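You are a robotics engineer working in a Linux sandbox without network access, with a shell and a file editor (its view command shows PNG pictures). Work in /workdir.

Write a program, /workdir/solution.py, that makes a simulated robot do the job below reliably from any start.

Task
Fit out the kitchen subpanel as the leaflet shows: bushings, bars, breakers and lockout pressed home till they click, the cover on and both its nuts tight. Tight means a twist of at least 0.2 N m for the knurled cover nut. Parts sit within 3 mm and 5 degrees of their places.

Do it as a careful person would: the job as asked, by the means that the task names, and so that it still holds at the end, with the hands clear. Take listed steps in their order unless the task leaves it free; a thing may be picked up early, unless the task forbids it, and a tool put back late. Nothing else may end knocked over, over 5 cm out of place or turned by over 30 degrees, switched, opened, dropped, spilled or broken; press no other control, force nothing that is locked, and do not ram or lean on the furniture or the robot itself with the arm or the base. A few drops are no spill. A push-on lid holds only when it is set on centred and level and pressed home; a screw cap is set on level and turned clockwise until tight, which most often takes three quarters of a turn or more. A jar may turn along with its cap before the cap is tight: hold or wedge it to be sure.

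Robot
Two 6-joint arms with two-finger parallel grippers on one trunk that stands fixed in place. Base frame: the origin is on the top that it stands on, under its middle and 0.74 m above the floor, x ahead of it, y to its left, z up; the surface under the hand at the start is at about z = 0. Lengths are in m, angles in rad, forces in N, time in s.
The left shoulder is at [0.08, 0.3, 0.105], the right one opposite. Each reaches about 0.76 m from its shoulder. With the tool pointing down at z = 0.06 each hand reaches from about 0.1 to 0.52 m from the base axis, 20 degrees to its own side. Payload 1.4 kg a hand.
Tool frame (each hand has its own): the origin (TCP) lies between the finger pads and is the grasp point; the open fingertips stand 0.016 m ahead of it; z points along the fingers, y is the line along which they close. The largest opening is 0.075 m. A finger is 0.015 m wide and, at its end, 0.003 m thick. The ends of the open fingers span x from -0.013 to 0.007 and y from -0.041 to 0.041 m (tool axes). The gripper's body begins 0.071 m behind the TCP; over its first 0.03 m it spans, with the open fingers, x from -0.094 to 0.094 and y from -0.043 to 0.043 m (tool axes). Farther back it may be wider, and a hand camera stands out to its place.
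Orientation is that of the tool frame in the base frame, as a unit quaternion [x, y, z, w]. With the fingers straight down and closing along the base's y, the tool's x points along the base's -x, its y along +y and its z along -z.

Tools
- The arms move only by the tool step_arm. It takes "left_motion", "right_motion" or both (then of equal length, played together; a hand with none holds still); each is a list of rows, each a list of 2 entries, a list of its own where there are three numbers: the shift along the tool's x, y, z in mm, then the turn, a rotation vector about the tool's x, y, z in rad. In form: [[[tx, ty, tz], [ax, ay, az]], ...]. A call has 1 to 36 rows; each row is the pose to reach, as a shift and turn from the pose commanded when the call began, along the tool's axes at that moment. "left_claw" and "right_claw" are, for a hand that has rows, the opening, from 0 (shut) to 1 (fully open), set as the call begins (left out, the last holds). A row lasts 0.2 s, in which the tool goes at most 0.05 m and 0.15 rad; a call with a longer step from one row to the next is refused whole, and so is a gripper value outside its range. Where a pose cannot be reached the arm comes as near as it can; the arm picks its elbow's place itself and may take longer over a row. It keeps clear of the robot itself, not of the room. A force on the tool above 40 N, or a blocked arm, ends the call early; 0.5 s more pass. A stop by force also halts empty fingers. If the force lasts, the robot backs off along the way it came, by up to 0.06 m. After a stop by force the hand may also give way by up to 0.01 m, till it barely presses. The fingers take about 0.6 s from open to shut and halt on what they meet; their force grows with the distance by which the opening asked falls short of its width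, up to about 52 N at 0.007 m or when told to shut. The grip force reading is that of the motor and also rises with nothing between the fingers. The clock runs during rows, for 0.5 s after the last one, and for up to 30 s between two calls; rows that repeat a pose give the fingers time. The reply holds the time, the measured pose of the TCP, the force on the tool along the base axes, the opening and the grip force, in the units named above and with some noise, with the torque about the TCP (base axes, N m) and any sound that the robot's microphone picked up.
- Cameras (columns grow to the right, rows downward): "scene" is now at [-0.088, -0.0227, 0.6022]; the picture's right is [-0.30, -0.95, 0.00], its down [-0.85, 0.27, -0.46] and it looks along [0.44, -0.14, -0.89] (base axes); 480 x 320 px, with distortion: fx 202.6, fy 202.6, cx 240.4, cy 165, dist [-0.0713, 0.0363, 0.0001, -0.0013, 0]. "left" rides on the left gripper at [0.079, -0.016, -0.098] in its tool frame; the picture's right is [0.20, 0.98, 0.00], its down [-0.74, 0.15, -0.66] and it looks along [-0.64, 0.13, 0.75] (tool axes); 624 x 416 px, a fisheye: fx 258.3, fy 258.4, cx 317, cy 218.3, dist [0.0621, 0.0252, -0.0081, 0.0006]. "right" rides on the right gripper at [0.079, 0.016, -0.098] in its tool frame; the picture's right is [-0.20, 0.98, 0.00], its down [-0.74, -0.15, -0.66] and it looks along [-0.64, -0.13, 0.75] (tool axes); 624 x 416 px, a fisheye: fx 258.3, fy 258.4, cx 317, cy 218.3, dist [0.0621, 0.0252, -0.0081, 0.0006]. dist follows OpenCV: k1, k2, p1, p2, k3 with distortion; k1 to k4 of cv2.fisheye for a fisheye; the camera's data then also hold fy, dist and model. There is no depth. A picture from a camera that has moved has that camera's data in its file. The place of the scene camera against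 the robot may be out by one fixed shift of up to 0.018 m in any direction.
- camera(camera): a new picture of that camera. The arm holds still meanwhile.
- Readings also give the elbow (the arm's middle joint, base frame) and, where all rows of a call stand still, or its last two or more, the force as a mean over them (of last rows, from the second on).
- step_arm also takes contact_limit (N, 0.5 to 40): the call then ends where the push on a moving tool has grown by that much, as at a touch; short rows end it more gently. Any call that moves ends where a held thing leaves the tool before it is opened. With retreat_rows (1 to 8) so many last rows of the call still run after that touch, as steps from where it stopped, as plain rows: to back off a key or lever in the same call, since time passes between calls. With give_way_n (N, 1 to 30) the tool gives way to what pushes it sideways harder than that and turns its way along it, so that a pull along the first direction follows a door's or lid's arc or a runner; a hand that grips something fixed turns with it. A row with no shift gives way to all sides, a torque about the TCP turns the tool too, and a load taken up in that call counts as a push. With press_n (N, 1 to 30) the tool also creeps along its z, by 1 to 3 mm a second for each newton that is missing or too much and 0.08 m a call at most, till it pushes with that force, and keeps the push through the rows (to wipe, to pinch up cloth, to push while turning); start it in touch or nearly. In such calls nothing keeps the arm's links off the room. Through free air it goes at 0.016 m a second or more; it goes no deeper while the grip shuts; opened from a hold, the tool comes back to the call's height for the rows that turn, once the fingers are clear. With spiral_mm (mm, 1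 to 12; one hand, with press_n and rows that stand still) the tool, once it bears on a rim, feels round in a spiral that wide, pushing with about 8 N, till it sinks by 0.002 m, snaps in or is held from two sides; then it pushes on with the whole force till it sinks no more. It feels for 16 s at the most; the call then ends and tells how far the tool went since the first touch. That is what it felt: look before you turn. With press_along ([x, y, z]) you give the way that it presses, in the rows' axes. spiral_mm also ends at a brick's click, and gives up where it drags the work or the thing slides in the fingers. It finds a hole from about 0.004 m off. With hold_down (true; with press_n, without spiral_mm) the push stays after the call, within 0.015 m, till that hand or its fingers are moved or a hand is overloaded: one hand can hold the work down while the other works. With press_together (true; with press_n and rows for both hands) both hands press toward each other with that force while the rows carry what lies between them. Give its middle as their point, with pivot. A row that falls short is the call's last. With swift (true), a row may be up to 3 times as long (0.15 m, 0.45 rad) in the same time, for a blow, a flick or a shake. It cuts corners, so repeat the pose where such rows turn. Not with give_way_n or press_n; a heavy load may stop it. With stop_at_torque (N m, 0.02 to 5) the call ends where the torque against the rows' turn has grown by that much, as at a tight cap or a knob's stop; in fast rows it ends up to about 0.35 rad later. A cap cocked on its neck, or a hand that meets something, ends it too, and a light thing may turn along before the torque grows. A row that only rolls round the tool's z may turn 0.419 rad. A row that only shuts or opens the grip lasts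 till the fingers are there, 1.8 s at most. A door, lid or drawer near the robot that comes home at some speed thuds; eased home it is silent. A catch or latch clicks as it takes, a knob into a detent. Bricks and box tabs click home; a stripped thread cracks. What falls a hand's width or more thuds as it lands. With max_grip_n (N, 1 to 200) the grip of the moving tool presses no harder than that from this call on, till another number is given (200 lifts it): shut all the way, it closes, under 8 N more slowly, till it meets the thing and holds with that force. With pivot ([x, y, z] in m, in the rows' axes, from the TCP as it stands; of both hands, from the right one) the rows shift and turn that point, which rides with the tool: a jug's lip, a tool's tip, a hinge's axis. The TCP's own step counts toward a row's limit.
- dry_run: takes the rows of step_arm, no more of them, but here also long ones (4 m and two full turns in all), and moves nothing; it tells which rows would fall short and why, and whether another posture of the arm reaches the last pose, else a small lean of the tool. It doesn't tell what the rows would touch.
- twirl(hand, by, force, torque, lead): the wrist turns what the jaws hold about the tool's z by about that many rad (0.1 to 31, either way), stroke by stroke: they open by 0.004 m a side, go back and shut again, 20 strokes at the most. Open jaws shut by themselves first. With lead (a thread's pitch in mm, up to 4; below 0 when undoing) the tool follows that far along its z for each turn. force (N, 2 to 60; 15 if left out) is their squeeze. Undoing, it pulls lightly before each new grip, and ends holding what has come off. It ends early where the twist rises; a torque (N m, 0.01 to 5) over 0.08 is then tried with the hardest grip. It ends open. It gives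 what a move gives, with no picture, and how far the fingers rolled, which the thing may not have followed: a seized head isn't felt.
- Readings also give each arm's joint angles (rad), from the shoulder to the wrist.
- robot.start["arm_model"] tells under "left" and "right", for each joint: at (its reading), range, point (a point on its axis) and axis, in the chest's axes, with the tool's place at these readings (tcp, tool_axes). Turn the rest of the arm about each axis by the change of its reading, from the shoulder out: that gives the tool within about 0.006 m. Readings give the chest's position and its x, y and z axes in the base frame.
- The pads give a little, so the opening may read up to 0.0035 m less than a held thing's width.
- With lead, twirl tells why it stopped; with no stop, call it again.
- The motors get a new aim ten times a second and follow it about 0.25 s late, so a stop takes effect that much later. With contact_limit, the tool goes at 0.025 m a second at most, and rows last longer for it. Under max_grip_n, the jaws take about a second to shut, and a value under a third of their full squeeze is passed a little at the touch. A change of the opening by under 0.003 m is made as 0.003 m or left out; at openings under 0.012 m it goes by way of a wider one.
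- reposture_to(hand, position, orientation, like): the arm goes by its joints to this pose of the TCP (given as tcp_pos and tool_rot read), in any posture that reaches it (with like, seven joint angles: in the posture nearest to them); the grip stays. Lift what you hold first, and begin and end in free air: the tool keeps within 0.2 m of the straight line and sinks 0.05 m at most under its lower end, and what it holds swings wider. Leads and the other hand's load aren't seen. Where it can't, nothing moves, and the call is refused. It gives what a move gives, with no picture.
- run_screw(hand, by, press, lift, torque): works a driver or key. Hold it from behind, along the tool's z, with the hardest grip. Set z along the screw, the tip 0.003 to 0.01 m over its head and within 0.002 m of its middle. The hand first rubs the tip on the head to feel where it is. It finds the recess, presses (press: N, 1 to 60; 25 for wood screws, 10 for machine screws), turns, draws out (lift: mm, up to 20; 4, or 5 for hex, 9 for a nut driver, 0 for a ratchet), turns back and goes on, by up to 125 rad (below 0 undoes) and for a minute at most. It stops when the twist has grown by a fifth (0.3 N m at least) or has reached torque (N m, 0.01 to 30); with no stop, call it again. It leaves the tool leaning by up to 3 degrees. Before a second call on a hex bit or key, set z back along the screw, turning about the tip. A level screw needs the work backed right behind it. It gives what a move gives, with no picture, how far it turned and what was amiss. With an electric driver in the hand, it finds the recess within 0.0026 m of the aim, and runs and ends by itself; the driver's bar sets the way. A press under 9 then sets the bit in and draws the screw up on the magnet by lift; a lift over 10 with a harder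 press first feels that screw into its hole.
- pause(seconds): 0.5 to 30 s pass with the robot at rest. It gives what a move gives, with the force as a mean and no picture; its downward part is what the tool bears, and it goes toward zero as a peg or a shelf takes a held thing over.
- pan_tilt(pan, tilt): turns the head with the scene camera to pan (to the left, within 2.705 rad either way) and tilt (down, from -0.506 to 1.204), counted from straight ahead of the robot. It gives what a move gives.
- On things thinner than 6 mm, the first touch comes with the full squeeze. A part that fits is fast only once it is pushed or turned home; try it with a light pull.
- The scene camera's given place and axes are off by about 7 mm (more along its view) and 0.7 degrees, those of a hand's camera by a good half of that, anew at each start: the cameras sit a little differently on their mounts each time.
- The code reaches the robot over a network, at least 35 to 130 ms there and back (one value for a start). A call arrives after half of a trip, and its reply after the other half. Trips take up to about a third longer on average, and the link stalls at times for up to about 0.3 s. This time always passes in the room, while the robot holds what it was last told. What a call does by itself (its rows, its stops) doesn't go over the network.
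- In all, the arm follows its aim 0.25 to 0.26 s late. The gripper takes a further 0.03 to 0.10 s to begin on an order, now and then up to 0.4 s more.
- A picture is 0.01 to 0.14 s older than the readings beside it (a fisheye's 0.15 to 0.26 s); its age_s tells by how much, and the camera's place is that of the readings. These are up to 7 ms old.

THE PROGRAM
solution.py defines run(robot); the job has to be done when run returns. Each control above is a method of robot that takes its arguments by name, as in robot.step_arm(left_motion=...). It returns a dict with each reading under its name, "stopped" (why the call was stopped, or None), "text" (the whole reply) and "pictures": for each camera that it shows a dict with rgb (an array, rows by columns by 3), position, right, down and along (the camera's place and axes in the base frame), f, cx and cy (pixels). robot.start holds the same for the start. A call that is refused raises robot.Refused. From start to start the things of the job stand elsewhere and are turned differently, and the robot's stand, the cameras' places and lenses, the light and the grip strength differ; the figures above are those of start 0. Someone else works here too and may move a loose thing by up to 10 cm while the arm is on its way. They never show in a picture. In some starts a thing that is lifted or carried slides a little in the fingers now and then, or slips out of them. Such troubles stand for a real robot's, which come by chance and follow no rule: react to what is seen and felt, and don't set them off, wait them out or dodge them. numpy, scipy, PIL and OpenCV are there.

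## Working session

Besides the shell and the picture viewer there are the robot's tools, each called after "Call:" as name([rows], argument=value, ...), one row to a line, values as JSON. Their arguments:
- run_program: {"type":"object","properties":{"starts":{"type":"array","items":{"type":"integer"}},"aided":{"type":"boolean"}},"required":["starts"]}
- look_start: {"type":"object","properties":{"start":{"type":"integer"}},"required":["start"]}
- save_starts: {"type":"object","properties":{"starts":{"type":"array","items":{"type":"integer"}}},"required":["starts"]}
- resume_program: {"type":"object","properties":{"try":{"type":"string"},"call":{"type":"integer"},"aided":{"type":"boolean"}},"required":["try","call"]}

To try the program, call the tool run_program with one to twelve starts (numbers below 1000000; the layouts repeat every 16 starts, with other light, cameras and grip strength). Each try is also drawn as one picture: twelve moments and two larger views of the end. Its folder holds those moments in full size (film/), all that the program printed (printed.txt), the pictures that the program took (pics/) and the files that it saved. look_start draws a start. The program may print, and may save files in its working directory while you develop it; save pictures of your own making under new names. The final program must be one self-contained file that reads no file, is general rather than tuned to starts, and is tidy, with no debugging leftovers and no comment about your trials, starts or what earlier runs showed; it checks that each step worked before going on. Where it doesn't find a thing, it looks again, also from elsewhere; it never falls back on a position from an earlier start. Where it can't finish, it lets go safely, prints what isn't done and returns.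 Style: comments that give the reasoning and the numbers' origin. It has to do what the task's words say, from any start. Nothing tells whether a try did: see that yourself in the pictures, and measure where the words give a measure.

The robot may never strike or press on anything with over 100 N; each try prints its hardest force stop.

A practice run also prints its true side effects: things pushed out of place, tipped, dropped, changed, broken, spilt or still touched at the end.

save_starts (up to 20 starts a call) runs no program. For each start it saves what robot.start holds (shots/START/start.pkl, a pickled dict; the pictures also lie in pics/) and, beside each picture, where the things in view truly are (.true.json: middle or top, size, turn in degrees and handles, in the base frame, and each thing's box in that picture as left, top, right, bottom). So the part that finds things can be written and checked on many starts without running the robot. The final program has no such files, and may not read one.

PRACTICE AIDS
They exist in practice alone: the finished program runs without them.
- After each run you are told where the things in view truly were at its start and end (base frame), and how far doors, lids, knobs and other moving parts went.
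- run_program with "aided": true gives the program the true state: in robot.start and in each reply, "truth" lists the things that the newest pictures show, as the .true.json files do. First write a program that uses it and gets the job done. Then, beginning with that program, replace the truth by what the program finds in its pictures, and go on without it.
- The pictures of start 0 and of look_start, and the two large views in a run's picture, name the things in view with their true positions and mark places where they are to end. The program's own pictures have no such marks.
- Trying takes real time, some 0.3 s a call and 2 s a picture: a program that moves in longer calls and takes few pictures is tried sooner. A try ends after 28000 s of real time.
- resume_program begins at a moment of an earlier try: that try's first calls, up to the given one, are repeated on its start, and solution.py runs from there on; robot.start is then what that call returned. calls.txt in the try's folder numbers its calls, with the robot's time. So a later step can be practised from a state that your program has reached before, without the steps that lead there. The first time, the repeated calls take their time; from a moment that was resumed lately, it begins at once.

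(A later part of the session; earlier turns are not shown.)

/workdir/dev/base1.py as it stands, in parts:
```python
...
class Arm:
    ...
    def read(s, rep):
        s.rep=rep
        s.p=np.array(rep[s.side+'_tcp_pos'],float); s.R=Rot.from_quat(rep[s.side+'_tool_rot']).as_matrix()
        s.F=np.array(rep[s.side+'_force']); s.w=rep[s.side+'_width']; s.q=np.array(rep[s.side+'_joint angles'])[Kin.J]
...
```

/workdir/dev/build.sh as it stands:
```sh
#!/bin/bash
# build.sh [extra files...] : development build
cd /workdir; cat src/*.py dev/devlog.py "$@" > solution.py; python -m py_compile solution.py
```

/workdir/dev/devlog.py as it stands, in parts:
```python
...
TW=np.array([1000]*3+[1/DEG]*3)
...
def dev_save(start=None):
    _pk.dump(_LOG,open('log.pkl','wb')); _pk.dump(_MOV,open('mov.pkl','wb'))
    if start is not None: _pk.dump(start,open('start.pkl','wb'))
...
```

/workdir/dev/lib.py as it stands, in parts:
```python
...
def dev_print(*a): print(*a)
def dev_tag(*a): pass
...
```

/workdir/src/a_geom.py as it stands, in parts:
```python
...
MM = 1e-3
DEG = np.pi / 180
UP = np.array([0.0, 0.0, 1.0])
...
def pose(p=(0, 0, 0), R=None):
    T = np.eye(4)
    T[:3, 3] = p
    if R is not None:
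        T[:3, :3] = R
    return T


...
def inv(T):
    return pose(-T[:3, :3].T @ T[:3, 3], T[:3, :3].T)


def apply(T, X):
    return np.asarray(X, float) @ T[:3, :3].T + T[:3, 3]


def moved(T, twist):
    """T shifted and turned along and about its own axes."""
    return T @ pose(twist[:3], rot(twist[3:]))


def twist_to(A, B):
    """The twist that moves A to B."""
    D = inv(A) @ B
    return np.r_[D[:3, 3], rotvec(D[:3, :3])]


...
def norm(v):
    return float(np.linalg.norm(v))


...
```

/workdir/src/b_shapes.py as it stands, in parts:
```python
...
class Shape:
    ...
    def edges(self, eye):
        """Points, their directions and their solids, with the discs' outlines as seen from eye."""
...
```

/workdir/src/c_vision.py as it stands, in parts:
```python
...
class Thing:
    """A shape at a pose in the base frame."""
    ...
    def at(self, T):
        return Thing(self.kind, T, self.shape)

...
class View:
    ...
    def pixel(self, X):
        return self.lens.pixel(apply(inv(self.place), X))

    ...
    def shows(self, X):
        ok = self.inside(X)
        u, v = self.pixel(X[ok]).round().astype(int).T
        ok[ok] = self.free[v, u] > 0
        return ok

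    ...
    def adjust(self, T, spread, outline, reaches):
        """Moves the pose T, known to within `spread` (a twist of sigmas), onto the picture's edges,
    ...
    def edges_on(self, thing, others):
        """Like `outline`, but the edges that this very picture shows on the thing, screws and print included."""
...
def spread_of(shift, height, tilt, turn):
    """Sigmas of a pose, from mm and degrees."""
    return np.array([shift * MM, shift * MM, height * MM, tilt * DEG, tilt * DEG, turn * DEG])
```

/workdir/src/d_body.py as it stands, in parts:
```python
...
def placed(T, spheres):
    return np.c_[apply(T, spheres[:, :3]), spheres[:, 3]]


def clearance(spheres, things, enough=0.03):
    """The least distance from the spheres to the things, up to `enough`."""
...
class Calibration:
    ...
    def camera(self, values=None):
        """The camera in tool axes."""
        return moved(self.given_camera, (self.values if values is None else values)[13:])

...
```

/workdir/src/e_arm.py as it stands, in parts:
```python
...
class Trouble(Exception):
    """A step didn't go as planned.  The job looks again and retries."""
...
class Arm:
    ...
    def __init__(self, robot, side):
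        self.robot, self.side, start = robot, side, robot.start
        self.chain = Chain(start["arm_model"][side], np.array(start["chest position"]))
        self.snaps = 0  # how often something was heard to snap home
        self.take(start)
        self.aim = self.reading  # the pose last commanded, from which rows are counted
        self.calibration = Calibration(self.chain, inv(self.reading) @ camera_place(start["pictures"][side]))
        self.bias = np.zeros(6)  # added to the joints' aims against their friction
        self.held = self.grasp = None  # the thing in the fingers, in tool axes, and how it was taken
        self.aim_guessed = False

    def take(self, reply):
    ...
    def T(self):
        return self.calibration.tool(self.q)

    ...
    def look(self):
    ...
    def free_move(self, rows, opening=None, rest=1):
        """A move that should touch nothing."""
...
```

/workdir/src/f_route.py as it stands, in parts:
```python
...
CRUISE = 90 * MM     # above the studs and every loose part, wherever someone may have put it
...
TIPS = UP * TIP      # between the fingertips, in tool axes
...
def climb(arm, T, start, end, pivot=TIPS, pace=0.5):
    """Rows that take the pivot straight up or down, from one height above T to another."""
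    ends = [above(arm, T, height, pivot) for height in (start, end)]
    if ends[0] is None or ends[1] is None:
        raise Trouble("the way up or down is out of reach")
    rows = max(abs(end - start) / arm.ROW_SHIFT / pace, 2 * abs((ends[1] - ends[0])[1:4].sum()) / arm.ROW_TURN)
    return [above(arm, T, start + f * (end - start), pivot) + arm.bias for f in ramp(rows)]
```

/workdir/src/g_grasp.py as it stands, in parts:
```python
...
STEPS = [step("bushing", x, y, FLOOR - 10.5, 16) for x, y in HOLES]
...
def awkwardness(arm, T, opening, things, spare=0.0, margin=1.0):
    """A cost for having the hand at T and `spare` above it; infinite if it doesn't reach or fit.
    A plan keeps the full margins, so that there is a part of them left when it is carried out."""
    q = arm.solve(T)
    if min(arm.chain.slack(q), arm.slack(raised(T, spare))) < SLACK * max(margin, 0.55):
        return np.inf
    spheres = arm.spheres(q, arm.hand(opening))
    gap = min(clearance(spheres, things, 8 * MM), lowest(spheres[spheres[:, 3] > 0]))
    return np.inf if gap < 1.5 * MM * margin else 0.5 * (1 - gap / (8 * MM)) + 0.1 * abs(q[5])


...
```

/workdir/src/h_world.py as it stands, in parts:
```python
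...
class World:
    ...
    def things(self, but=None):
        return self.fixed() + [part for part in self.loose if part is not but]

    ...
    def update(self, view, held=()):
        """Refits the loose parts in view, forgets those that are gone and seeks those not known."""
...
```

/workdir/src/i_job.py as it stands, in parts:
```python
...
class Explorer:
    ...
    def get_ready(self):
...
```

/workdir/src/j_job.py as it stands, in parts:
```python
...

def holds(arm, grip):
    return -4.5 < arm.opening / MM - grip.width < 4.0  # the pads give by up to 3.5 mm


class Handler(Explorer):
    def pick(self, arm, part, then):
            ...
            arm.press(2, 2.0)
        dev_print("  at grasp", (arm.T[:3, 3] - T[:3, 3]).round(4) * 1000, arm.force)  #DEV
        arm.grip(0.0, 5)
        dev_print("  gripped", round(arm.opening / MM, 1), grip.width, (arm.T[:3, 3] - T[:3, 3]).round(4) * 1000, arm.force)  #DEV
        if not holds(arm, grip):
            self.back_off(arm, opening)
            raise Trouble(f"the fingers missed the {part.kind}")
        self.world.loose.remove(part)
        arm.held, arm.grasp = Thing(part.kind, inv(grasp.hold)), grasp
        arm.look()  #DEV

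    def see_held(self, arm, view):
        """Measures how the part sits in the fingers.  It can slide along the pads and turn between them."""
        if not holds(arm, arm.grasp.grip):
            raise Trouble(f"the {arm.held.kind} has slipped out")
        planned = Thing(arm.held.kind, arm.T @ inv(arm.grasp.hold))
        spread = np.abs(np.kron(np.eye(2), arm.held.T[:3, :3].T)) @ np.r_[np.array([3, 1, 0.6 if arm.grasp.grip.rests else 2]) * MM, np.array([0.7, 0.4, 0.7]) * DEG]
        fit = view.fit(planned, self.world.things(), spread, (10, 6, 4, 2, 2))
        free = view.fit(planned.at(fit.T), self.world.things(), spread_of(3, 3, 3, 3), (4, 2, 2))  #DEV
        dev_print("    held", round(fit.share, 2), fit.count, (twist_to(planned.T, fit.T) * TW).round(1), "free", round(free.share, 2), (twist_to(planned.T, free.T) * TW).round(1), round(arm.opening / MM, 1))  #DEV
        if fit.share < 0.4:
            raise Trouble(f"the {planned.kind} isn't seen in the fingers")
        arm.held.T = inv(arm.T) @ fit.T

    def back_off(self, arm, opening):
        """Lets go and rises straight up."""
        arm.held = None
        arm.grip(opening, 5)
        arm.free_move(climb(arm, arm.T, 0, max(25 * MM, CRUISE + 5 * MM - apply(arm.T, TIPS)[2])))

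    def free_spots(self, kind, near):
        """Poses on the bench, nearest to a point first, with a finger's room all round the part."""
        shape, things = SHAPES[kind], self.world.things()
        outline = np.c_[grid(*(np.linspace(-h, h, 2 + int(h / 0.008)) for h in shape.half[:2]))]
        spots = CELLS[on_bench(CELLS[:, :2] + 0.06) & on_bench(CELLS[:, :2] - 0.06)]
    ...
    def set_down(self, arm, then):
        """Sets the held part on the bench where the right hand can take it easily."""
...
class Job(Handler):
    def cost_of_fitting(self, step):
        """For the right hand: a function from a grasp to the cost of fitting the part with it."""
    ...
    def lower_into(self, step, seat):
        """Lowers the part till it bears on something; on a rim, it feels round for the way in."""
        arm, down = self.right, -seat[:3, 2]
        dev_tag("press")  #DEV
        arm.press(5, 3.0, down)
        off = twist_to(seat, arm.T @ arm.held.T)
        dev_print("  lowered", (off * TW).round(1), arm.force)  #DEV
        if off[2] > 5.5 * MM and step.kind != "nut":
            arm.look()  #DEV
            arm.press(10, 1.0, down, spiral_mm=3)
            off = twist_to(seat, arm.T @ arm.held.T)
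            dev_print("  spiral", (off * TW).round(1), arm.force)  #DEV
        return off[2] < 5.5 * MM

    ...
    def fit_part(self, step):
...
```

```bash
cd /workdir; python - <<'E'
p='src/j_job.py'; s=open(p).read()
s=s.replace('''        arm.held, arm.grasp = Thing(part.kind, inv(grasp.hold)), grasp
        arm.look()  #DEV
''','''        arm.held, arm.grasp = Thing(part.kind, inv(grasp.hold)), grasp
        self.note_hold(arm)

    def note_hold(self, arm):
        """Keeps how the part looks in the fingers while it still stands where it was seen."""
        view, pads, part = arm.look(), arm.T @ PADS, arm.held.at(arm.T @ arm.held.T)
        spread = np.abs(np.kron(np.eye(2), arm.held.T[:3, :3].T)) @ spread_of(1, 0.6, 0.5, 0.7)
        fit = view.fit(part, self.world.things(), spread, (4, 3, 2, 2))
        dev_print("    hold", round(fit.share, 2), fit.count, (twist_to(pads, fit.T @ inv(part.T) @ pads) * TW).round(1))  #DEV
        if fit.share > 0.6 and fit.count >= 25:
            part.T = fit.T
        P, *looks = view.edges_on(part, self.world.things())
        arm.held.T, arm.as_gripped = inv(arm.T) @ part.T, (inv(pads) @ part.T, [apply(inv(pads) @ part.T, P)] + looks)
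''')
a=s.index("    def see_held(self"); b=s.index("    def back_off(")
s=s[:a]+'''    def see_held(self, arm, view):
        """Measures how far the part has slid along the pads or turned between them since it was gripped."""
        if not holds(arm, arm.grasp.grip):
            raise Trouble(f"the {arm.held.kind} has slipped out")
        (first, edges), pads = arm.as_gripped, arm.T @ PADS

        def outline(T):
            shown = view.shows(apply(T, edges[0]))
            return [column[shown] for column in edges]

        fit = view.adjust(arm.T @ arm.held.T @ inv(first), SLIP, outline, (2, 2))
        wide = max((view.adjust(moved(pads, np.array(guess) * SLIP), SLIP, outline, (10, 6, 4, 2, 2))
                    for guess in ((0, 0, 0, 0, 0, 0), (0, 0, 2, 0, 0, 0), (0, 0, 0, 0, 2, 0), (0, 0, 0, 0, -2, 0))), key=lambda f: f.share)
        dev_print("    held", fit.count, *(f"{f.share:.2f} {(twist_to(pads, f.T) * TW)[[0, 2, 4]].round(1)}" for f in (fit, wide)), round(arm.opening / MM, 1))  #DEV
        fit = wide if wide.share > fit.share + 0.05 else fit
        if fit.share < 0.4:
            raise Trouble(f"the {arm.held.kind} isn't seen in the fingers")
        # Under a pixel is the measure's own scatter.
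        motion = np.linalg.norm(view.pixel(apply(fit.T, edges[0])) - view.pixel(apply(pads, edges[0])), axis=1).mean()
        arm.held.T = inv(arm.T) @ (fit.T if motion > 1.0 else pads) @ first
        if motion > 1.0: dev_print("    SLID", round(motion, 1))  #DEV

'''+s[b:]
s=s.replace('''def holds(arm, grip):''','''PADS = pose(UP * 12 * MM)  # where the pads bear on a part, in tool axes
SLIP = np.r_[np.array([1.5, 0.4, 3]) * MM, np.array([0.7, 4, 0.7]) * DEG]  # sigmas of a slip, about PADS


def holds(arm, grip):''')
s=s.replace("spiral_mm=3)","spiral_mm=4.5)")
s+='''
    def recover(self, step):
        """After a trouble: gets the hand up and empty."""
        arm = self.out
        dev_tag("recover")  #DEV
        arm.look()  #DEV
        if arm.held and not holds(arm, arm.grasp.grip):
            arm.held = None
        if not arm.held:
            self.back_off(arm, arm.opening + 4 * MM)
            self.world.update(arm.look())
            return
        arm.free_move(climb(arm, arm.T, 0, max(10 * MM, CRUISE - 0.02 - (arm.T @ arm.held.T)[2, 3])))
        self.set_down(arm, self.cost_of_fitting(step))
'''
open(p,'w').write(s)
p='src/e_arm.py'; s=open(p).read()
s=s.replace('''        self.held = self.grasp = None  # the thing in the fingers, in tool axes, and how it was taken
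''','''        self.held = self.grasp = None  # the thing in the fingers, in tool axes, and how it was taken
        self.as_gripped = None         # its pose and its edges at the moment of the grip
''')
open(p,'w').write(s)
p='src/g_grasp.py'; s=open(p).read()
s=s.replace('''    return np.inf if gap < 1.5 * MM * margin else 0.5 * (1 - gap / (8 * MM)) + 0.1 * abs(q[5])
''','''    if gap < 1.5 * MM * margin:
        return np.inf
    sight = np.c_[np.linspace(TIPS, arm.calibration.camera()[:3, 3], 24)[3:], np.full(21, 4 * MM)]
    return 0.5 * (1 - gap / (8 * MM)) + 0.1 * abs(q[5]) + 0.4 * (clearance(placed(T, sight), things, MM) < 0)
''')
open(p,'w').write(s)
E
cat > dev/e6.py <<'E'
import traceback
def run(robot):
    job=Job(robot); _JOB[0]=job; job.dev_things=lambda: job.world.things()
    try:
        job.get_ready()
        for k,stp in enumerate(STEPS):
            dev_print('=====',k,stp.kind,'cpu',round(_time.process_time()))
            for attempt in range(3):
                try: job.fit_part(stp); break
                except Trouble as t:
                    dev_print('TROUBLE',t)
                    try: job.recover(stp)
                    except Trouble as t:
                        dev_print('TROUBLE IN RECOVERY',t)
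                        if job.out.held: return
    except Exception: dev_print(traceback.format_exc())
    finally: dev_save(robot.start)
E
dev/build.sh dev/e6.py
```

```text
(no output)
```

Call:
run_program(starts=[7,9,10])

```text
start 7: the program ran to its end; ended at 825 s after 488 calls; force stops 0; side effects: none; picture: runs/010_start7/film.png
truly, at the start (base frame, m): subpanel cover middle [0.287, 0.161, 0.015], turned -79.0 degrees; cable bushing middle [0.187, -0.324, 0.011], turned -74.0 degrees; cable bushing middle [0.144, -0.463, 0.011], turned -127.0 degrees; cable bushing middle [0.209, -0.536, 0.011], turned -109.0 degrees; cable bushing middle [0.146, -0.598, 0.011], turned -80.0 degrees; white neutral bar middle [0.459, 0.027, 0.011], turned -112.0 degrees; green ground bar middle [0.537, 0.121, 0.011], turned -69.0 degrees; wide main breaker middle [0.453, -0.392, 0.034], turned -79.0 degrees; yellow topped breaker middle [0.336, -0.531, 0.034], turned -101.0 degrees; blue topped breaker middle [0.328, -0.377, 0.034], turned -58.0 degrees; white topped breaker middle [0.455, -0.598, 0.034], turned -87.0 degrees; yellow topped breaker middle [0.47, -0.458, 0.034], turned -87.0 degrees; yellow topped breaker middle [0.433, -0.53, 0.034], turned -83.0 degrees; blue topped breaker middle [0.376, -0.47, 0.034], turned -95.0 degrees; knurled cover nut middle [0.595, -0.028, 0.007], turned -122.0 degrees; knurled cover nut middle [0.572, 0.05, 0.007], turned -102.0 degrees
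truly, at the end (base frame, m): subpanel cover middle [0.331, -0.2, 0.077], turned -90.0 degrees; white neutral bar middle [0.459, 0.027, 0.011], turned -112.0 degrees; green ground bar middle [0.147, 0.044, 0.011], turned -91.0 degrees; wide main breaker middle [0.375, -0.116, 0.054], turned -90.0 degrees; yellow topped breaker middle [0.375, -0.242, 0.054], turned -90.0 degrees; blue topped breaker middle [0.375, -0.298, 0.054], turned -90.0 degrees; white topped breaker middle [0.375, -0.214, 0.054], turned -90.0 degrees; yellow topped breaker middle [0.375, -0.158, 0.054], turned -90.0 degrees; yellow topped breaker middle [0.375, -0.27, 0.054], turned -90.0 degrees; blue topped breaker middle [0.375, -0.186, 0.054], turned -90.0 degrees; knurled cover nut middle [0.595, -0.028, 0.007], turned -122.0 degrees; knurled cover nut middle [0.3, -0.081, 0.078], turned 95.0 degrees; handle lockout middle [0.133, -0.658, 0.01], turned 5.0 degrees; leaflet middle [0.644, -0.301, 0.133], turned -94.0 degrees

start 9: the program ran to its end; ended at 948 s after 568 calls; force stops 0; side effects: none; picture: runs/010_start9/film.png
truly, at the start (base frame, m): subpanel cover middle [0.282, 0.168, 0.015], turned -119.0 degrees; cable bushing middle [0.329, -0.364, 0.011], turned -82.0 degrees; cable bushing middle [0.235, -0.474, 0.011], turned -65.0 degrees; cable bushing middle [0.161, -0.448, 0.011], turned -118.0 degrees; cable bushing middle [0.191, -0.571, 0.011], turned -114.0 degrees; white neutral bar middle [0.481, -0.044, 0.011], turned -67.0 degrees; green ground bar middle [0.538, 0.146, 0.011], turned -114.0 degrees; wide main breaker middle [0.441, -0.404, 0.034], turned -52.0 degrees; yellow topped breaker middle [0.31, -0.525, 0.034], turned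 -104.0 degrees; blue topped breaker middle [0.323, -0.424, 0.034], turned -88.0 degrees; white topped breaker middle [0.421, -0.584, 0.034], turned -61.0 degrees; yellow topped breaker middle [0.426, -0.502, 0.034], turned -84.0 degrees; yellow topped breaker middle [0.309, -0.596, 0.034], turned -91.0 degrees; blue topped breaker middle [0.191, -0.342, 0.034], turned -68.0 degrees; knurled cover nut middle [0.547, 0.022, 0.007], turned -66.0 degrees; knurled cover nut middle [0.606, 0.035, 0.007], turned -64.0 degrees
truly, at the end (base frame, m): subpanel cover middle [0.329, -0.201, 0.077], turned -90.0 degrees; green ground bar middle [0.159, 0.032, 0.011], turned 150.0 degrees; wide main breaker middle [0.375, -0.116, 0.054], turned -90.0 degrees; yellow topped breaker middle [0.375, -0.158, 0.055], turned -90.0 degrees; blue topped breaker middle [0.375, -0.186, 0.054], turned -90.0 degrees; white topped breaker middle [0.375, -0.214, 0.054], turned -90.0 degrees; yellow topped breaker middle [0.375, -0.242, 0.054], turned -90.0 degrees; yellow topped breaker middle [0.375, -0.27, 0.054], turned -90.0 degrees; blue topped breaker middle [0.375, -0.298, 0.054], turned -90.0 degrees; knurled cover nut middle [0.259, -0.039, 0.012], turned 16.0 degrees; knurled cover nut middle [0.606, 0.035, 0.007], turned -64.0 degrees; handle lockout middle [0.115, -0.586, 0.01], turned -1.0 degrees; leaflet middle [0.641, -0.313, 0.133], turned -97.0 degrees

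start 10: the program ran to its end; ended at 654 s after 400 calls; force stops 0; side effects: sp cover is still touched; picture: runs/010_start10/film.png
truly, at the start (base frame, m): subpanel cover middle [0.265, 0.205, 0.015], turned -73.0 degrees; cable bushing middle [0.175, -0.31, 0.011], turned -88.0 degrees; cable bushing middle [0.139, -0.417, 0.011], turned -79.0 degrees; cable bushing middle [0.121, -0.491, 0.011], turned -89.0 degrees; cable bushing middle [0.244, -0.533, 0.011], turned -53.0 degrees; white neutral bar middle [0.442, 0.103, 0.011], turned -70.0 degrees; green ground bar middle [0.464, 0.2, 0.011], turned -91.0 degrees; wide main breaker middle [0.378, -0.351, 0.034], turned -98.0 degrees; yellow topped breaker middle [0.261, -0.469, 0.034], turned -95.0 degrees; blue topped breaker middle [0.271, -0.355, 0.034], turned -92.0 degrees; white topped breaker middle [0.457, -0.513, 0.034], turned -96.0 degrees; yellow topped breaker middle [0.401, -0.429, 0.034], turned -87.0 degrees; yellow topped breaker middle [0.34, -0.55, 0.034], turned -87.0 degrees; blue topped breaker middle [0.259, -0.398, 0.034], turned -89.0 degrees; knurled cover nut middle [0.4, -0.019, 0.007], turned -101.0 degrees; knurled cover nut middle [0.549, 0.175, 0.007], turned -118.0 degrees
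truly, at the end (base frame, m): subpanel cover middle [0.265, 0.203, 0.069], turned -73.0 degrees; cable bushing middle [0.212, -0.24, 0.018], turned 18.0 degrees; cable bushing middle [0.212, -0.18, 0.018], turned -34.0 degrees; cable bushing middle [0.212, -0.12, 0.018], turned -44.0 degrees; cable bushing middle [0.212, -0.06, 0.018], turned -38.0 degrees; white neutral bar middle [0.131, -0.197, 0.011], turned 90.0 degrees; green ground bar middle [0.464, 0.2, 0.011], turned -91.0 degrees; wide main breaker middle [0.325, -0.066, 0.054], turned -90.0 degrees; yellow topped breaker middle [0.325, -0.192, 0.054], turned -90.0 degrees; blue topped breaker middle [0.325, -0.136, 0.054], turned -90.0 degrees; yellow topped breaker middle [0.325, -0.22, 0.054], turned -90.0 degrees; blue topped breaker middle [0.325, -0.248, 0.054], turned -90.0 degrees; knurled cover nut middle [0.549, 0.175, 0.007], turned -118.0 degrees; handle lockout middle [0.118, -0.592, 0.01], turned 7.0 degrees
```

```bash
cd /workdir; grep -v "see \|new \|survey\|  box\|at grasp\|hold " runs/010_start7/dev.txt | cut -c1-190 | awk '/===== 4/{f=1} f' | head -150
```

```text
[248s p42 m95] ===== 4 neutral cpu 28
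[253s p43 m96] TROUBLE the neutral isn't where it was
[258s p46 m99] TROUBLE the neutral isn't where it was
[263s p49 m102] TROUBLE the neutral isn't where it was
[267s p51 m104] ===== 5 ground cpu 30
[278s p52 m106]   pick left ground 75 [ 0.7 -7.4  5.3  0.   0.  -0.7] z -2.4 cost 1.08 lean 0.2 0.0
[280s p53 m107]   pick left ground 21 [ 0.2 -2.6  4.4  0.   0.  -0.2] z 2.0 cost 1.08 lean 0.2 0.0
[290s p53 m117]   gripped 8.8 10.4 [ 1.5 -0.1  0.8] [-4.4  2.  -0.8]
[290s p54 m117]   set down at [0.14 0.04 0.  ] 0 0.18
[297s p55 m118]     held 897 0.86 [-0.1  0.  -0.1] 0.86 [-0.2  0.2 -0. ] 8.8
[304s p55 m120]   down [-0.6 -0.  -2.4 -0.1  0.2 -0.1] [-0.3  0.7  0.2]
[318s p56 m124] TROUBLE the ground isn't where it was
[323s p59 m127] TROUBLE the ground isn't where it was
[328s p62 m130] TROUBLE the ground isn't where it was
[332s p64 m132] ===== 6 main cpu 32
[337s p65 m133]   pick right main 46 [-2.8  3.4 -2.7  0.   0.  -0.2] z -5.1 cost 0.09 lean 0.0 0.0
[343s p65 m138]   gripped 52.6 52.6 [-1.   0.2  0.2] [ 4.7 -1.7  3.4]
[349s p67 m139]     held 2196 0.28 [-0.5  0.2 -0.6] 0.75 [0.3 3.6 0.7] 52.6
[349s p67 m139]     SLID 4.2
[349s p67 m139]   align main 50 [ 1.3  1.5  2.3  0.8 -0.2  0.1]
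[354s p68 m144]     held 2197 0.74 [0.4 3.5 0.8] 0.75 [0.3 3.6 0.7] 52.6
[354s p68 m144]     SLID 4.2
[354s p68 m144]   align main 16 [ 0.1 -1.4 -2.3 -0.6 -0.2  0. ]
[362s p68 m149]   lowered [ 0.7  0.3 -0.2  0.3 -0.2 -0.1] [-1.3 -1.4  3.4]
[364s p68 m150]   press 14 [-3.6  0.  62.2] [ 2.   0.6 11.4] 52.6
[366s p68 m151]   note right None ['heard: snap']
[366s p68 m151]   press 21 [-3.4 -0.4 60.4] [ 4.9  3.7 21. ] 52.6
[371s p69 m154]   check 0.77 178 [ 0.1  0.6  3.  -0.6 -0.1 -1.1]
[371s p69 m154]   DONE main snaps 1
[371s p69 m154] ===== 7 yellow cpu 34
[375s p70 m155]   pick right yellow 34 [ 3.   0.   3.6  0.   0.  -0.2] z -0.7 cost 0.28 lean 0.0 0.0
[384s p70 m162]   gripped 11.3 11.4 [ 0.8 -0.3  4.1] [-6.   2.1  0. ]
[390s p72 m163]     held 774 0.82 [ 0.2 -0.2  0. ] 0.83 [ 0.2 -0.2 -0.1] 11.3
[390s p72 m163]   align yellow 62 [ 0.1 -0.1  3.7  1.5 -1.3  0.1]
[396s p73 m168]     held 774 0.77 [ 0.2 -0.1 -0.1] 0.77 [ 0.2 -0.1 -0.3] 11.3
[396s p73 m168]   align yellow 16 [-1.5 -1.6 -4.4 -1.4  0.5 -0. ]
[403s p73 m173]   lowered [-0.1  0.3  1.2  0.3  0.3 -0. ] [-0.8 -0.6  7.2]
[405s p73 m174]   press 14 [-9.1 -1.1 73.4] [ 2.7  1.4 14.6] 11.3
[407s p73 m175]   press 21 [-10.3  -1.3  72.3] [ 3.1  1.  19.7] 11.3
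[409s p73 m176]   note right None ['heard: snap']
[409s p73 m176]   press 30 [-11.3  -1.3  68.8] [ 4.1  1.9 30.5] 11.3
[415s p74 m179]   check 0.94 106 [-0.8  0.7  4.5  0.1 -0.3 -0.3]
[415s p74 m179]   DONE yellow snaps 1
[415s p74 m179] ===== 8 blue cpu 35
[418s p75 m180]   pick right blue 34 [-1.  -1.1 -0.9  0.   0.   0. ] z 0.7 cost 0.28 lean 0.0 0.0
[426s p75 m185]   gripped 11.3 11.4 [-0.1  0.   1.7] [ 3.2 -0.9  4.2]
[432s p77 m186]     held 834 0.82 [ 0.1 -0.2 -0.1] 0.82 [ 0.1 -0.2  0.1] 11.3
[432s p77 m186]   align blue 62 [-0.7 -0.3  1.5  1.  -0.8  0.1]
[437s p78 m191]     held 834 0.80 [ 0.1 -0.  -0.1] 0.81 [-0.1  0.1 -0.1] 11.3
[437s p78 m191]   align blue 16 [-0.5 -0.7 -1.5 -1.3  1.1 -0.1]
[444s p78 m196]   lowered [-1.1  0.4  2.2  0.4  0.2  0.1] [-0.9  0.6  3.3]
[446s p78 m197]   press 14 [-10.  -1.  73.] [ 2.3  0.8 17.2] 11.3
[448s p78 m198]   note right None ['heard: snap']
[448s p78 m198]   press 21 [-10.5  -0.8  71.6] [ 3.3  1.3 19.8] 11.3
[453s p79 m201]   check 0.82 111 [-0.4  0.3  0.7  0.3  0.2  0.2]
[453s p79 m201]   DONE blue snaps 1
[453s p79 m201] ===== 9 white cpu 37
[457s p80 m202]   pick right white 34 [-2.   4.1  1.8  0.   0.   0.5] z 1.9 cost 0.61 lean 0.3 0.0
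[466s p80 m209]   gripped 11.3 11.4 [-0.3 -0.5  1.7] [ 3.8 -2.9  4.4]
[474s p82 m210]     held 811 0.89 [ 0.1 -0.2  0.3] 0.90 [ 0.1 -0.3  0.2] 11.3
[474s p82 m210]   align white 62 [-0.1 -0.4 -3.3  0.1  0.4  0.3]
[479s p83 m215]     held 811 0.86 [ 0.1 -0.2  0.3] 0.86 [ 0.1 -0.2  0.3] 11.3
[479s p83 m215]   align white 16 [ 1.2 -0.7  2.4 -0.  -1.1 -0.1]
[486s p83 m220]   lowered [ 0.7  0.2  2.6  0.1 -0.3 -0.2] [-0.7  0.5  7.1]
[488s p83 m221]   note right None ['heard: snap']
[488s p83 m221]   press 14 [-11.2  -0.6  74.9] [-2.2  0.1 17. ] 11.3
[493s p84 m224]   check 0.95 80 [-0.3  0.3  0.6  0.5  0.4 -0. ]
[493s p84 m224]   DONE white snaps 1
[493s p84 m224] ===== 10 yellow cpu 38
[497s p85 m225]   pick right yellow 34 [1.  0.8 0.2 0.  0.  0.1] z 1.7 cost 0.27 lean 0.0 0.0
[504s p85 m230]   gripped 11.3 11.4 [ 0.7 -0.4  0.8] [ 2.  -2.2  1.3]
[510s p87 m231]     held 740 0.84 [-0.1  0.1  0.2] 0.84 [-0.1  0.1  0.1] 11.3
[510s p87 m231]   align yellow 62 [ 0.1 -1.2  0.8  1.3 -0.9  0. ]
[515s p88 m236]     held 740 0.81 [-0.1  0.1  0. ] 0.81 [-0.1  0.2 -0.1] 11.3
[515s p88 m236]   align yellow 16 [-0.3  0.7 -0.2 -1.2  0.6 -0.1]
[522s p88 m241]   lowered [-0.1  0.5  1.9  0.1  0.1  0.4] [0.4 0.  4.9]
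[524s p88 m242]   press 14 [-8.8 -0.6 73.5] [ 1.8  0.7 15.4] 11.3
[526s p88 m243]   note right None ['heard: snap']
[526s p88 m243]   press 21 [-9.  -0.3 72.1] [ 3.5  0.3 20.3] 11.3
[532s p89 m246]   check 0.88 97 [-0.2 -0.4  0.8 -0.2 -0.5  0. ]
[532s p89 m246]   DONE yellow snaps 1
[532s p89 m246] ===== 11 yellow cpu 40
[535s p90 m247]   pick right yellow 34 [ 1.4 -1.8 -0.5  0.   0.   0.3] z 0.1 cost 0.28 lean 0.0 0.0
[544s p90 m253]   gripped 11.2 11.4 [ 0.3 -1.   2.8] [ 4.5 -1.6  5.6]
[546s p91 m254]   note right stopped in row 6 (right hand): the held thing left the tool; the commanded pose is now the measured one ['stopped in row 6 (right hand): the held thing left the 
[546s p91 m254] TROUBLE the right arm was stopped: stopped in row 6 (right hand): the held thing left the tool; the commanded pose is now the measured one
[552s p94 m257]   pick right yellow 34 [-0.1  0.1  0.4  0.   0.   0.4] z 0.9 cost 0.25 lean 0.0 0.0
[562s p94 m265]   gripped 11.3 11.4 [ 0.7 -0.6  2.5] [-5.2  3.9 -0.3]
[568s p96 m266]     held 726 0.80 [ 0.  -0.1  0.2] 0.80 [ 0.  -0.1  0.4] 11.3
[568s p96 m266]   align yellow 62 [-0.4 -0.5 -1.5  1.2 -0.3  0. ]
[571s p97 m269]     held 726 0.75 [0. 0. 0.] 0.75 [-0.  0.  0.] 11.3
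[571s p97 m269]   align yellow 16 [-0.5  0.1  0.7 -1.6  0.9 -0.2]
[578s p97 m274]   lowered [-0.4  0.8  2.3  0.  -0.  -0. ] [-0.8 -1.   4.1]
[580s p97 m275]   press 14 [-8.9 -0.3 73.8] [ 2.5  0.4 14.6] 11.3
[582s p97 m276]   press 21 [-10.   -0.3  73. ] [-0.6  0.2 16.5] 11.3
[584s p97 m277]   note right None ['heard: snap']
[584s p97 m277]   press 30 [-10.6  -0.8  69.3] [ 5.6  1.8 31. ] 11.3
[590s p98 m280]   check 0.89 108 [-0.2 -0.3  0.7 -0.2 -0.3 -0.3]
[590s p98 m280]   DONE yellow snaps 1
[590s p98 m280] ===== 12 blue cpu 42
[593s p99 m281]   pick right blue 34 [-2.4  0.2  0.4  0.   0.  -0.3] z -0.3 cost 0.29 lean 0.0 0.0
[601s p99 m287]   gripped 11.3 11.4 [0.3 0.2 1.4] [ 2.4 -0.8  4.6]
[605s p101 m288]     held 776 0.86 [ 0.1 -0.2  0. ] 0.87 [ 0.1 -0.2  0.2] 11.3
[605s p101 m288]   align blue 62 [ 0.1 -0.2 -0.5  0.1  0.1  0. ]
[608s p102 m289]     held 776 0.78 [ 0.2 -0.3  0.1] 0.79 [ 0.2 -0.4  0.4] 11.3
[608s p102 m289]   align blue 16 [-0.5 -0.7  0.4 -0.1 -0.1 -0.1]
[614s p102 m294]   lowered [-1.   0.2  1.9 -0.   0.3  0. ] [-1.6 -0.9  5.2]
[616s p102 m295]   note right None ['heard: snap']
[616s p102 m295]   press 14 [-10.2  -0.7  72.4] [ 0.8  0.9 11.6] 11.3
[622s p103 m298]   check 0.89 98 [-0.3 -0.6  0.4 -0.3 -0.  -0.2]
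[622s p103 m298]   DONE blue snaps 1
[622s p103 m298] ===== 13 cover cpu 43
[627s p104 m299]   pick right cover 80 [-1.5  2.3  5.1  0.   0.  -0.4] z 5.7 cost 0.48 lean 0.3 0.0
[629s p105 m300]   pick right cover 34 [0.5 0.4 1.2 0.  0.  0. ] z 6.9 cost 0.48 lean 0.3 0.0
[636s p105 m306]   gripped 13.9 13.2 [ 0.2 -0.5 -0.9] [ 3.2  6.8 -0.3]
[636s p106 m306] TROUBLE no clear way for the right arm
[638s p107 m307]   set down at [ 0.3  -0.56  0.  ] -60 0.36
[656s p108 m309]     held 4553 0.86 [ 0.1 -0.1  0. ] 0.86 [ 0.1 -0.1  0. ] 13.9
[662s p108 m311]   down [ 0.6 -0.5  0.8 -0.4 -0.2  0.1] [-1.8  2.2  1.1]
[668s p109 m314]   pick right cover 80 [ 0.6 -1.   0.4  0.   0.  -0.2] z 1.2 cost 0.23 lean 0.0 0.0
[670s p110 m315]   pick right cover 34 [-0.1  0.3  0.   0.   0.   0. ] z 1.2 cost 0.23 lean 0.0 0.0
[677s p110 m321]   gripped 13.9 13.2 [-0.4 -0.5 -0.6] [-0.2  1.8  2.3]
[684s p112 m322]     held 4876 0.82 [-0. -0. -0.] 0.82 [-0.1  0.  -0. ] 13.9
[684s p112 m322]   align cover 34 [-2.2  2.2  0.3  0.7  0.2  0.2]
[689s p113 m326]     held 4874 0.83 [-0.1  0.   0. ] 0.83 [-0.1  0.   0. ] 13.7
[689s p113 m326]   align cover 18 [-0.5  0.4  0.7 -0.1  0.2 -0.1]
[694s p113 m328]   lowered [ 1.5 -0.8 -1.  -0.1 -0.3 -0.2] [-0.2  1.1  1.6]
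[697s p114 m330]   check 0.94 450 [ 1.9  0.6 -2.2 -0.4 -1.9 -0.4]
[697s p114 m330]   DONE cover snaps 0
[697s p114 m330] ===== 14 nut cpu 50
[708s p115 m332]   pick left nut 85 [ 2.4  5.3 -2.7  0.   0.   0. ] z -2.7 cost 1.3 lean 0.5 0.0
[710s p116 m333]   pick left nut 23 [0.3 0.8 3.5 0.  0.  0. ] z 0.9 cost 1.3 lean 0.5 0.0
[716s p116 m339]   gripped 23.0 25.8 [ 1.5 -0.4  2.1] [ 5.9 -3.3  3.1]
[716s p117 m339]   set down at [0.2  0.04 0.  ] -30 0.16
[724s p118 m340]     held 409 0.73 [-0.1 -0.1 -0.4] 0.72 [-0.1 -0.  -0.4] 23.0
[730s p118 m342]   down [-1.5  1.5 -4.1 -0.2  0.5 -0.2] [-0.7 -0.6  4.4]
[744s p119 m346]   pick right nut 85 [-5.6  6.8  3.1  0.   0.   0. ] z -1.1 cost 0.16 lean 0.0 0.0
[746s p120 m347]   pick right nut 23 [-1.5 -0.5  1.4  0.   0.   0. ] z 0.3 cost 0.16 lean 0.0 0.0
[751s p120 m351]   gripped 23.0 25.8 [-1.3  0.5  0.4] [-1.4 -3.2  1.6]
[755s p122 m352]     held 406 0.81 [-0.3  0.3 -0.1] 0.82 [-0.5  0.6 -0.2] 23.0
[755s p122 m352]   align nut 16 [-0.5 -1.6 -0.  -0.3 -0.3  0.9]
[762s p122 m357]   lowered [-0.6  1.   2.1  0.5  0.4 -0.3] [-0.1  1.2  6.2]
[789s p123 m358]   note right the arm has no room for the strokes ['fingers rolled: 1.798', 'strokes: 5', 'stopped: the arm has no room for the strokes']
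[789s p123 m358]   twirl [ 0.294 -0.088  0.088] [ 0.625  1.456 -1.615  0.172 -0.028 -2.054]
[821s p124 m359]   note right the grip shut on nothing ['fingers rolled: 0.035', 'strokes: 2', 'stopped: the grip shut on nothing']
[821s p124 m359]   twirl [ 0.295 -0.1    0.083] [ 0.602  1.474 -1.652  0.182 -0.044 -2.053]
[823s p125 m360]   twirl [ 0.294 -0.101  0.083] [ 0.599  1.477 -1.654  0.18  -0.045 -2.054]
[825s p126 m361] Traceback (most recent call last):
  File "solution.py", line 1874, in run
    try: job.fit_part(stp); break
```

```bash
cd /workdir; tail -12 runs/010_start7/dev.txt | cut -c1-200; cat > dev/sum.sh <<'E'
#!/bin/bash
# sum.sh run... : the noteworthy lines
for r in "$@"; do echo "## $r"; grep -E "TROUBLE|SLID|note|spiral|twirl|Trace|Error|nudge|on top|set down|down \[|DONE|=====|LOST|drag" /workdir/runs/$r/dev.txt | grep -v "heard: snap'\]$" | sed -e 's/; the commanded pose is now the measured one//g' | awk '/=====/{h=$5" "$6; next} /DONE/{if($NF==1||$6=="cover"){printf "."; next}} {if(h){printf "\n<%s>\n",h; h=""} print substr($0,1,170)}'; echo; done
E
chmod +x dev/sum.sh; dev/sum.sh 010_start9 010_start10
```

```text
  File "solution.py", line 1013, in free_move
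    stopped = self.play(rows + rows[-1:] * rest, opening)
  File "solution.py", line 985, in play
    self.take(self.robot.step_arm(**arguments))
              ~~~~~~~~~~~~~~~~~~~^^^^^^^^^^^^^
           ~~~~~~~~~~~~^^
Refused: row 1 steps farther than a row can; nothing moved

## 010_start9

<0 bushing>
[94s p20 m33] TROUBLE the box isn't seen
[96s p21 m34]   set down at [ 0.16 -0.26  0.  ] 30 0.39
[108s p22 m37]   down [ 0.   0.6  1.6  0.1  0.3 -0.1] [-2.1 -0.9  1. ]
[137s p27 m51] TROUBLE the box isn't seen
[139s p28 m52]   set down at [ 0.18 -0.2   0.  ] 150 0.42
[152s p29 m55]   down [ 0.4  0.9  1.5  0.1 -0.3 -0.1] [1.5 2.2 4.9]
...
<3 bushing>
[273s p46 m112] TROUBLE the bushing isn't where it was
[281s p49 m115] TROUBLE the bushing isn't where it was
[288s p52 m118] TROUBLE the bushing isn't where it was

<4 neutral>
[306s p57 m123] TROUBLE the neutral isn't where it was
.
<5 ground>
[358s p65 m145] TROUBLE the ground isn't where it was
[378s p70 m157]   set down at [0.16 0.02 0.  ] -120 0.31
[392s p71 m160]   down [-1.1 -3.5 -0.9 -0.2  0.  -0.2] [ 1.9 -1.8  3. ]
[408s p73 m165] TROUBLE the ground isn't where it was
[413s p76 m168] TROUBLE the ground isn't where it was

<6 main>
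[430s p80 m176]   note right stopped in row 7 (right hand): the held thing left the tool ['stopped in row 7 (right hand): the held thing left the tool']
[430s p80 m176] TROUBLE the right arm was stopped: stopped in row 7 (right hand): the held thing left the tool
.
<7 yellow>
[496s p91 m214]     SLID 4.0
[502s p92 m219]     SLID 4.1
[505s p93 m223]     SLID 4.1
[529s p94 m229]   note right None ['the right tool went since the first touch: [0.0, 0.0026, -0.0001]']
[529s p94 m229]   spiral [-1.6  1.7  4.6 -1.5  0.9  0.3] [-4.8 -2.4  9.4]
[536s p94 m233]   note right None ['heard: pop']
.....
<12 blue>
[711s p117 m338] TROUBLE no clear way for the right arm
[713s p118 m339]   set down at [ 0.18 -0.24  0.  ] 90 0.38
[724s p119 m342]   down [ 1.6  2.9  2.1  0.4 -0.4  0.2] [1.  1.  4.6]
.
<13 cover>
[790s p128 m380]     SLID 3.0
[795s p129 m385]     SLID 3.0
[806s p130 m392]   DONE cover snaps 0

<14 nut>
[826s p133 m401]   set down at [0.22 0.06 0.  ] -30 0.17
[839s p134 m404]   down [-0.4  1.3 -3.6 -0.   0.2  0.2] [-1.   0.6 -0.9]
[894s p139 m422]   note right the grip shut on nothing ['fingers rolled: 1.745', 'strokes: 2', 'stopped: the grip shut on nothing']
[894s p139 m422]   twirl [ 0.298 -0.085  0.094] [ 0.621  1.404 -1.537  0.158  0.007 -1.676]
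[920s p140 m423]   note right the arm has no room for the strokes ['fingers rolled: 0.052', 'strokes: 3', 'stopped: the arm has no room for the strokes']
[920s p140 m423]   twirl [ 0.302 -0.094  0.09 ] [ 0.602  1.46  -1.616  0.169  0.016 -2.053]
[946s p141 m424]   note right the grip shut on nothing ['fingers rolled: 0.035', 'strokes: 2', 'stopped: the grip shut on nothing']
[946s p141 m424]   twirl [ 0.303 -0.099  0.087] [ 0.588  1.462 -1.632  0.176  0.016 -2.051]
[948s p142 m425] Traceback (most recent call last):

## 010_start10
...
<3 bushing>
[234s p36 m84]   note right None ['the right tool went since the first touch: [-0.001, 0.0006, 0.0005]']
[234s p36 m84]   spiral [-0.6  2.9  5.  -1.7  2.1  1.6] [ 2.9 -4.9  7.4]
.
<4 neutral>
[288s p45 m109]   note right stopped in row 5 (right hand): it sank and bears again, or is held from two sides ['the right tool went since the first touch: [0.0003, 0.000
[288s p45 m109]   spiral [-0.5  2.2  6.   1.4 -0.6 -0.2] [-0.9  0.   0.6]
[288s p45 m109] TROUBLE the neutral doesn't go in
[290s p46 m110]   note right None ['heard: pop']
[290s p46 m110]   set down at [ 0.14 -0.2   0.  ] 180 0.45
[301s p47 m113]   down [0.4 4.2 4.4 0.5 0.  0.2] [0.4 0.3 2.9]
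[306s p48 m116] TROUBLE the neutral isn't where it was
[312s p51 m119] TROUBLE the neutral isn't where it was

<5 ground>
[328s p54 m123] TROUBLE the ground isn't where it was
[334s p57 m126] TROUBLE the ground isn't where it was
[339s p60 m129] TROUBLE the ground isn't where it was

<6 main>
[366s p65 m141]     SLID 6.6
[372s p66 m146]     SLID 6.6
.
<7 yellow>
[426s p72 m172]   note right stopped in row 5 (right hand): it sank and bears again, or is held from two sides ['the right tool went since the first touch: [-0.0006, 0.00
[426s p72 m172]   spiral [-2.   2.3  4.7  1.   0.8 -0.2] [-2.9 -0.8  0. ]
......
<13 cover>
[651s p102 m296] TROUBLE no clear way for the right arm
[654s p103 m297]   set down at [ 0.32 -0.5   0.  ] -60 0.31
[654s p103 m297] TROUBLE IN RECOVERY no clear way for the right arm
```

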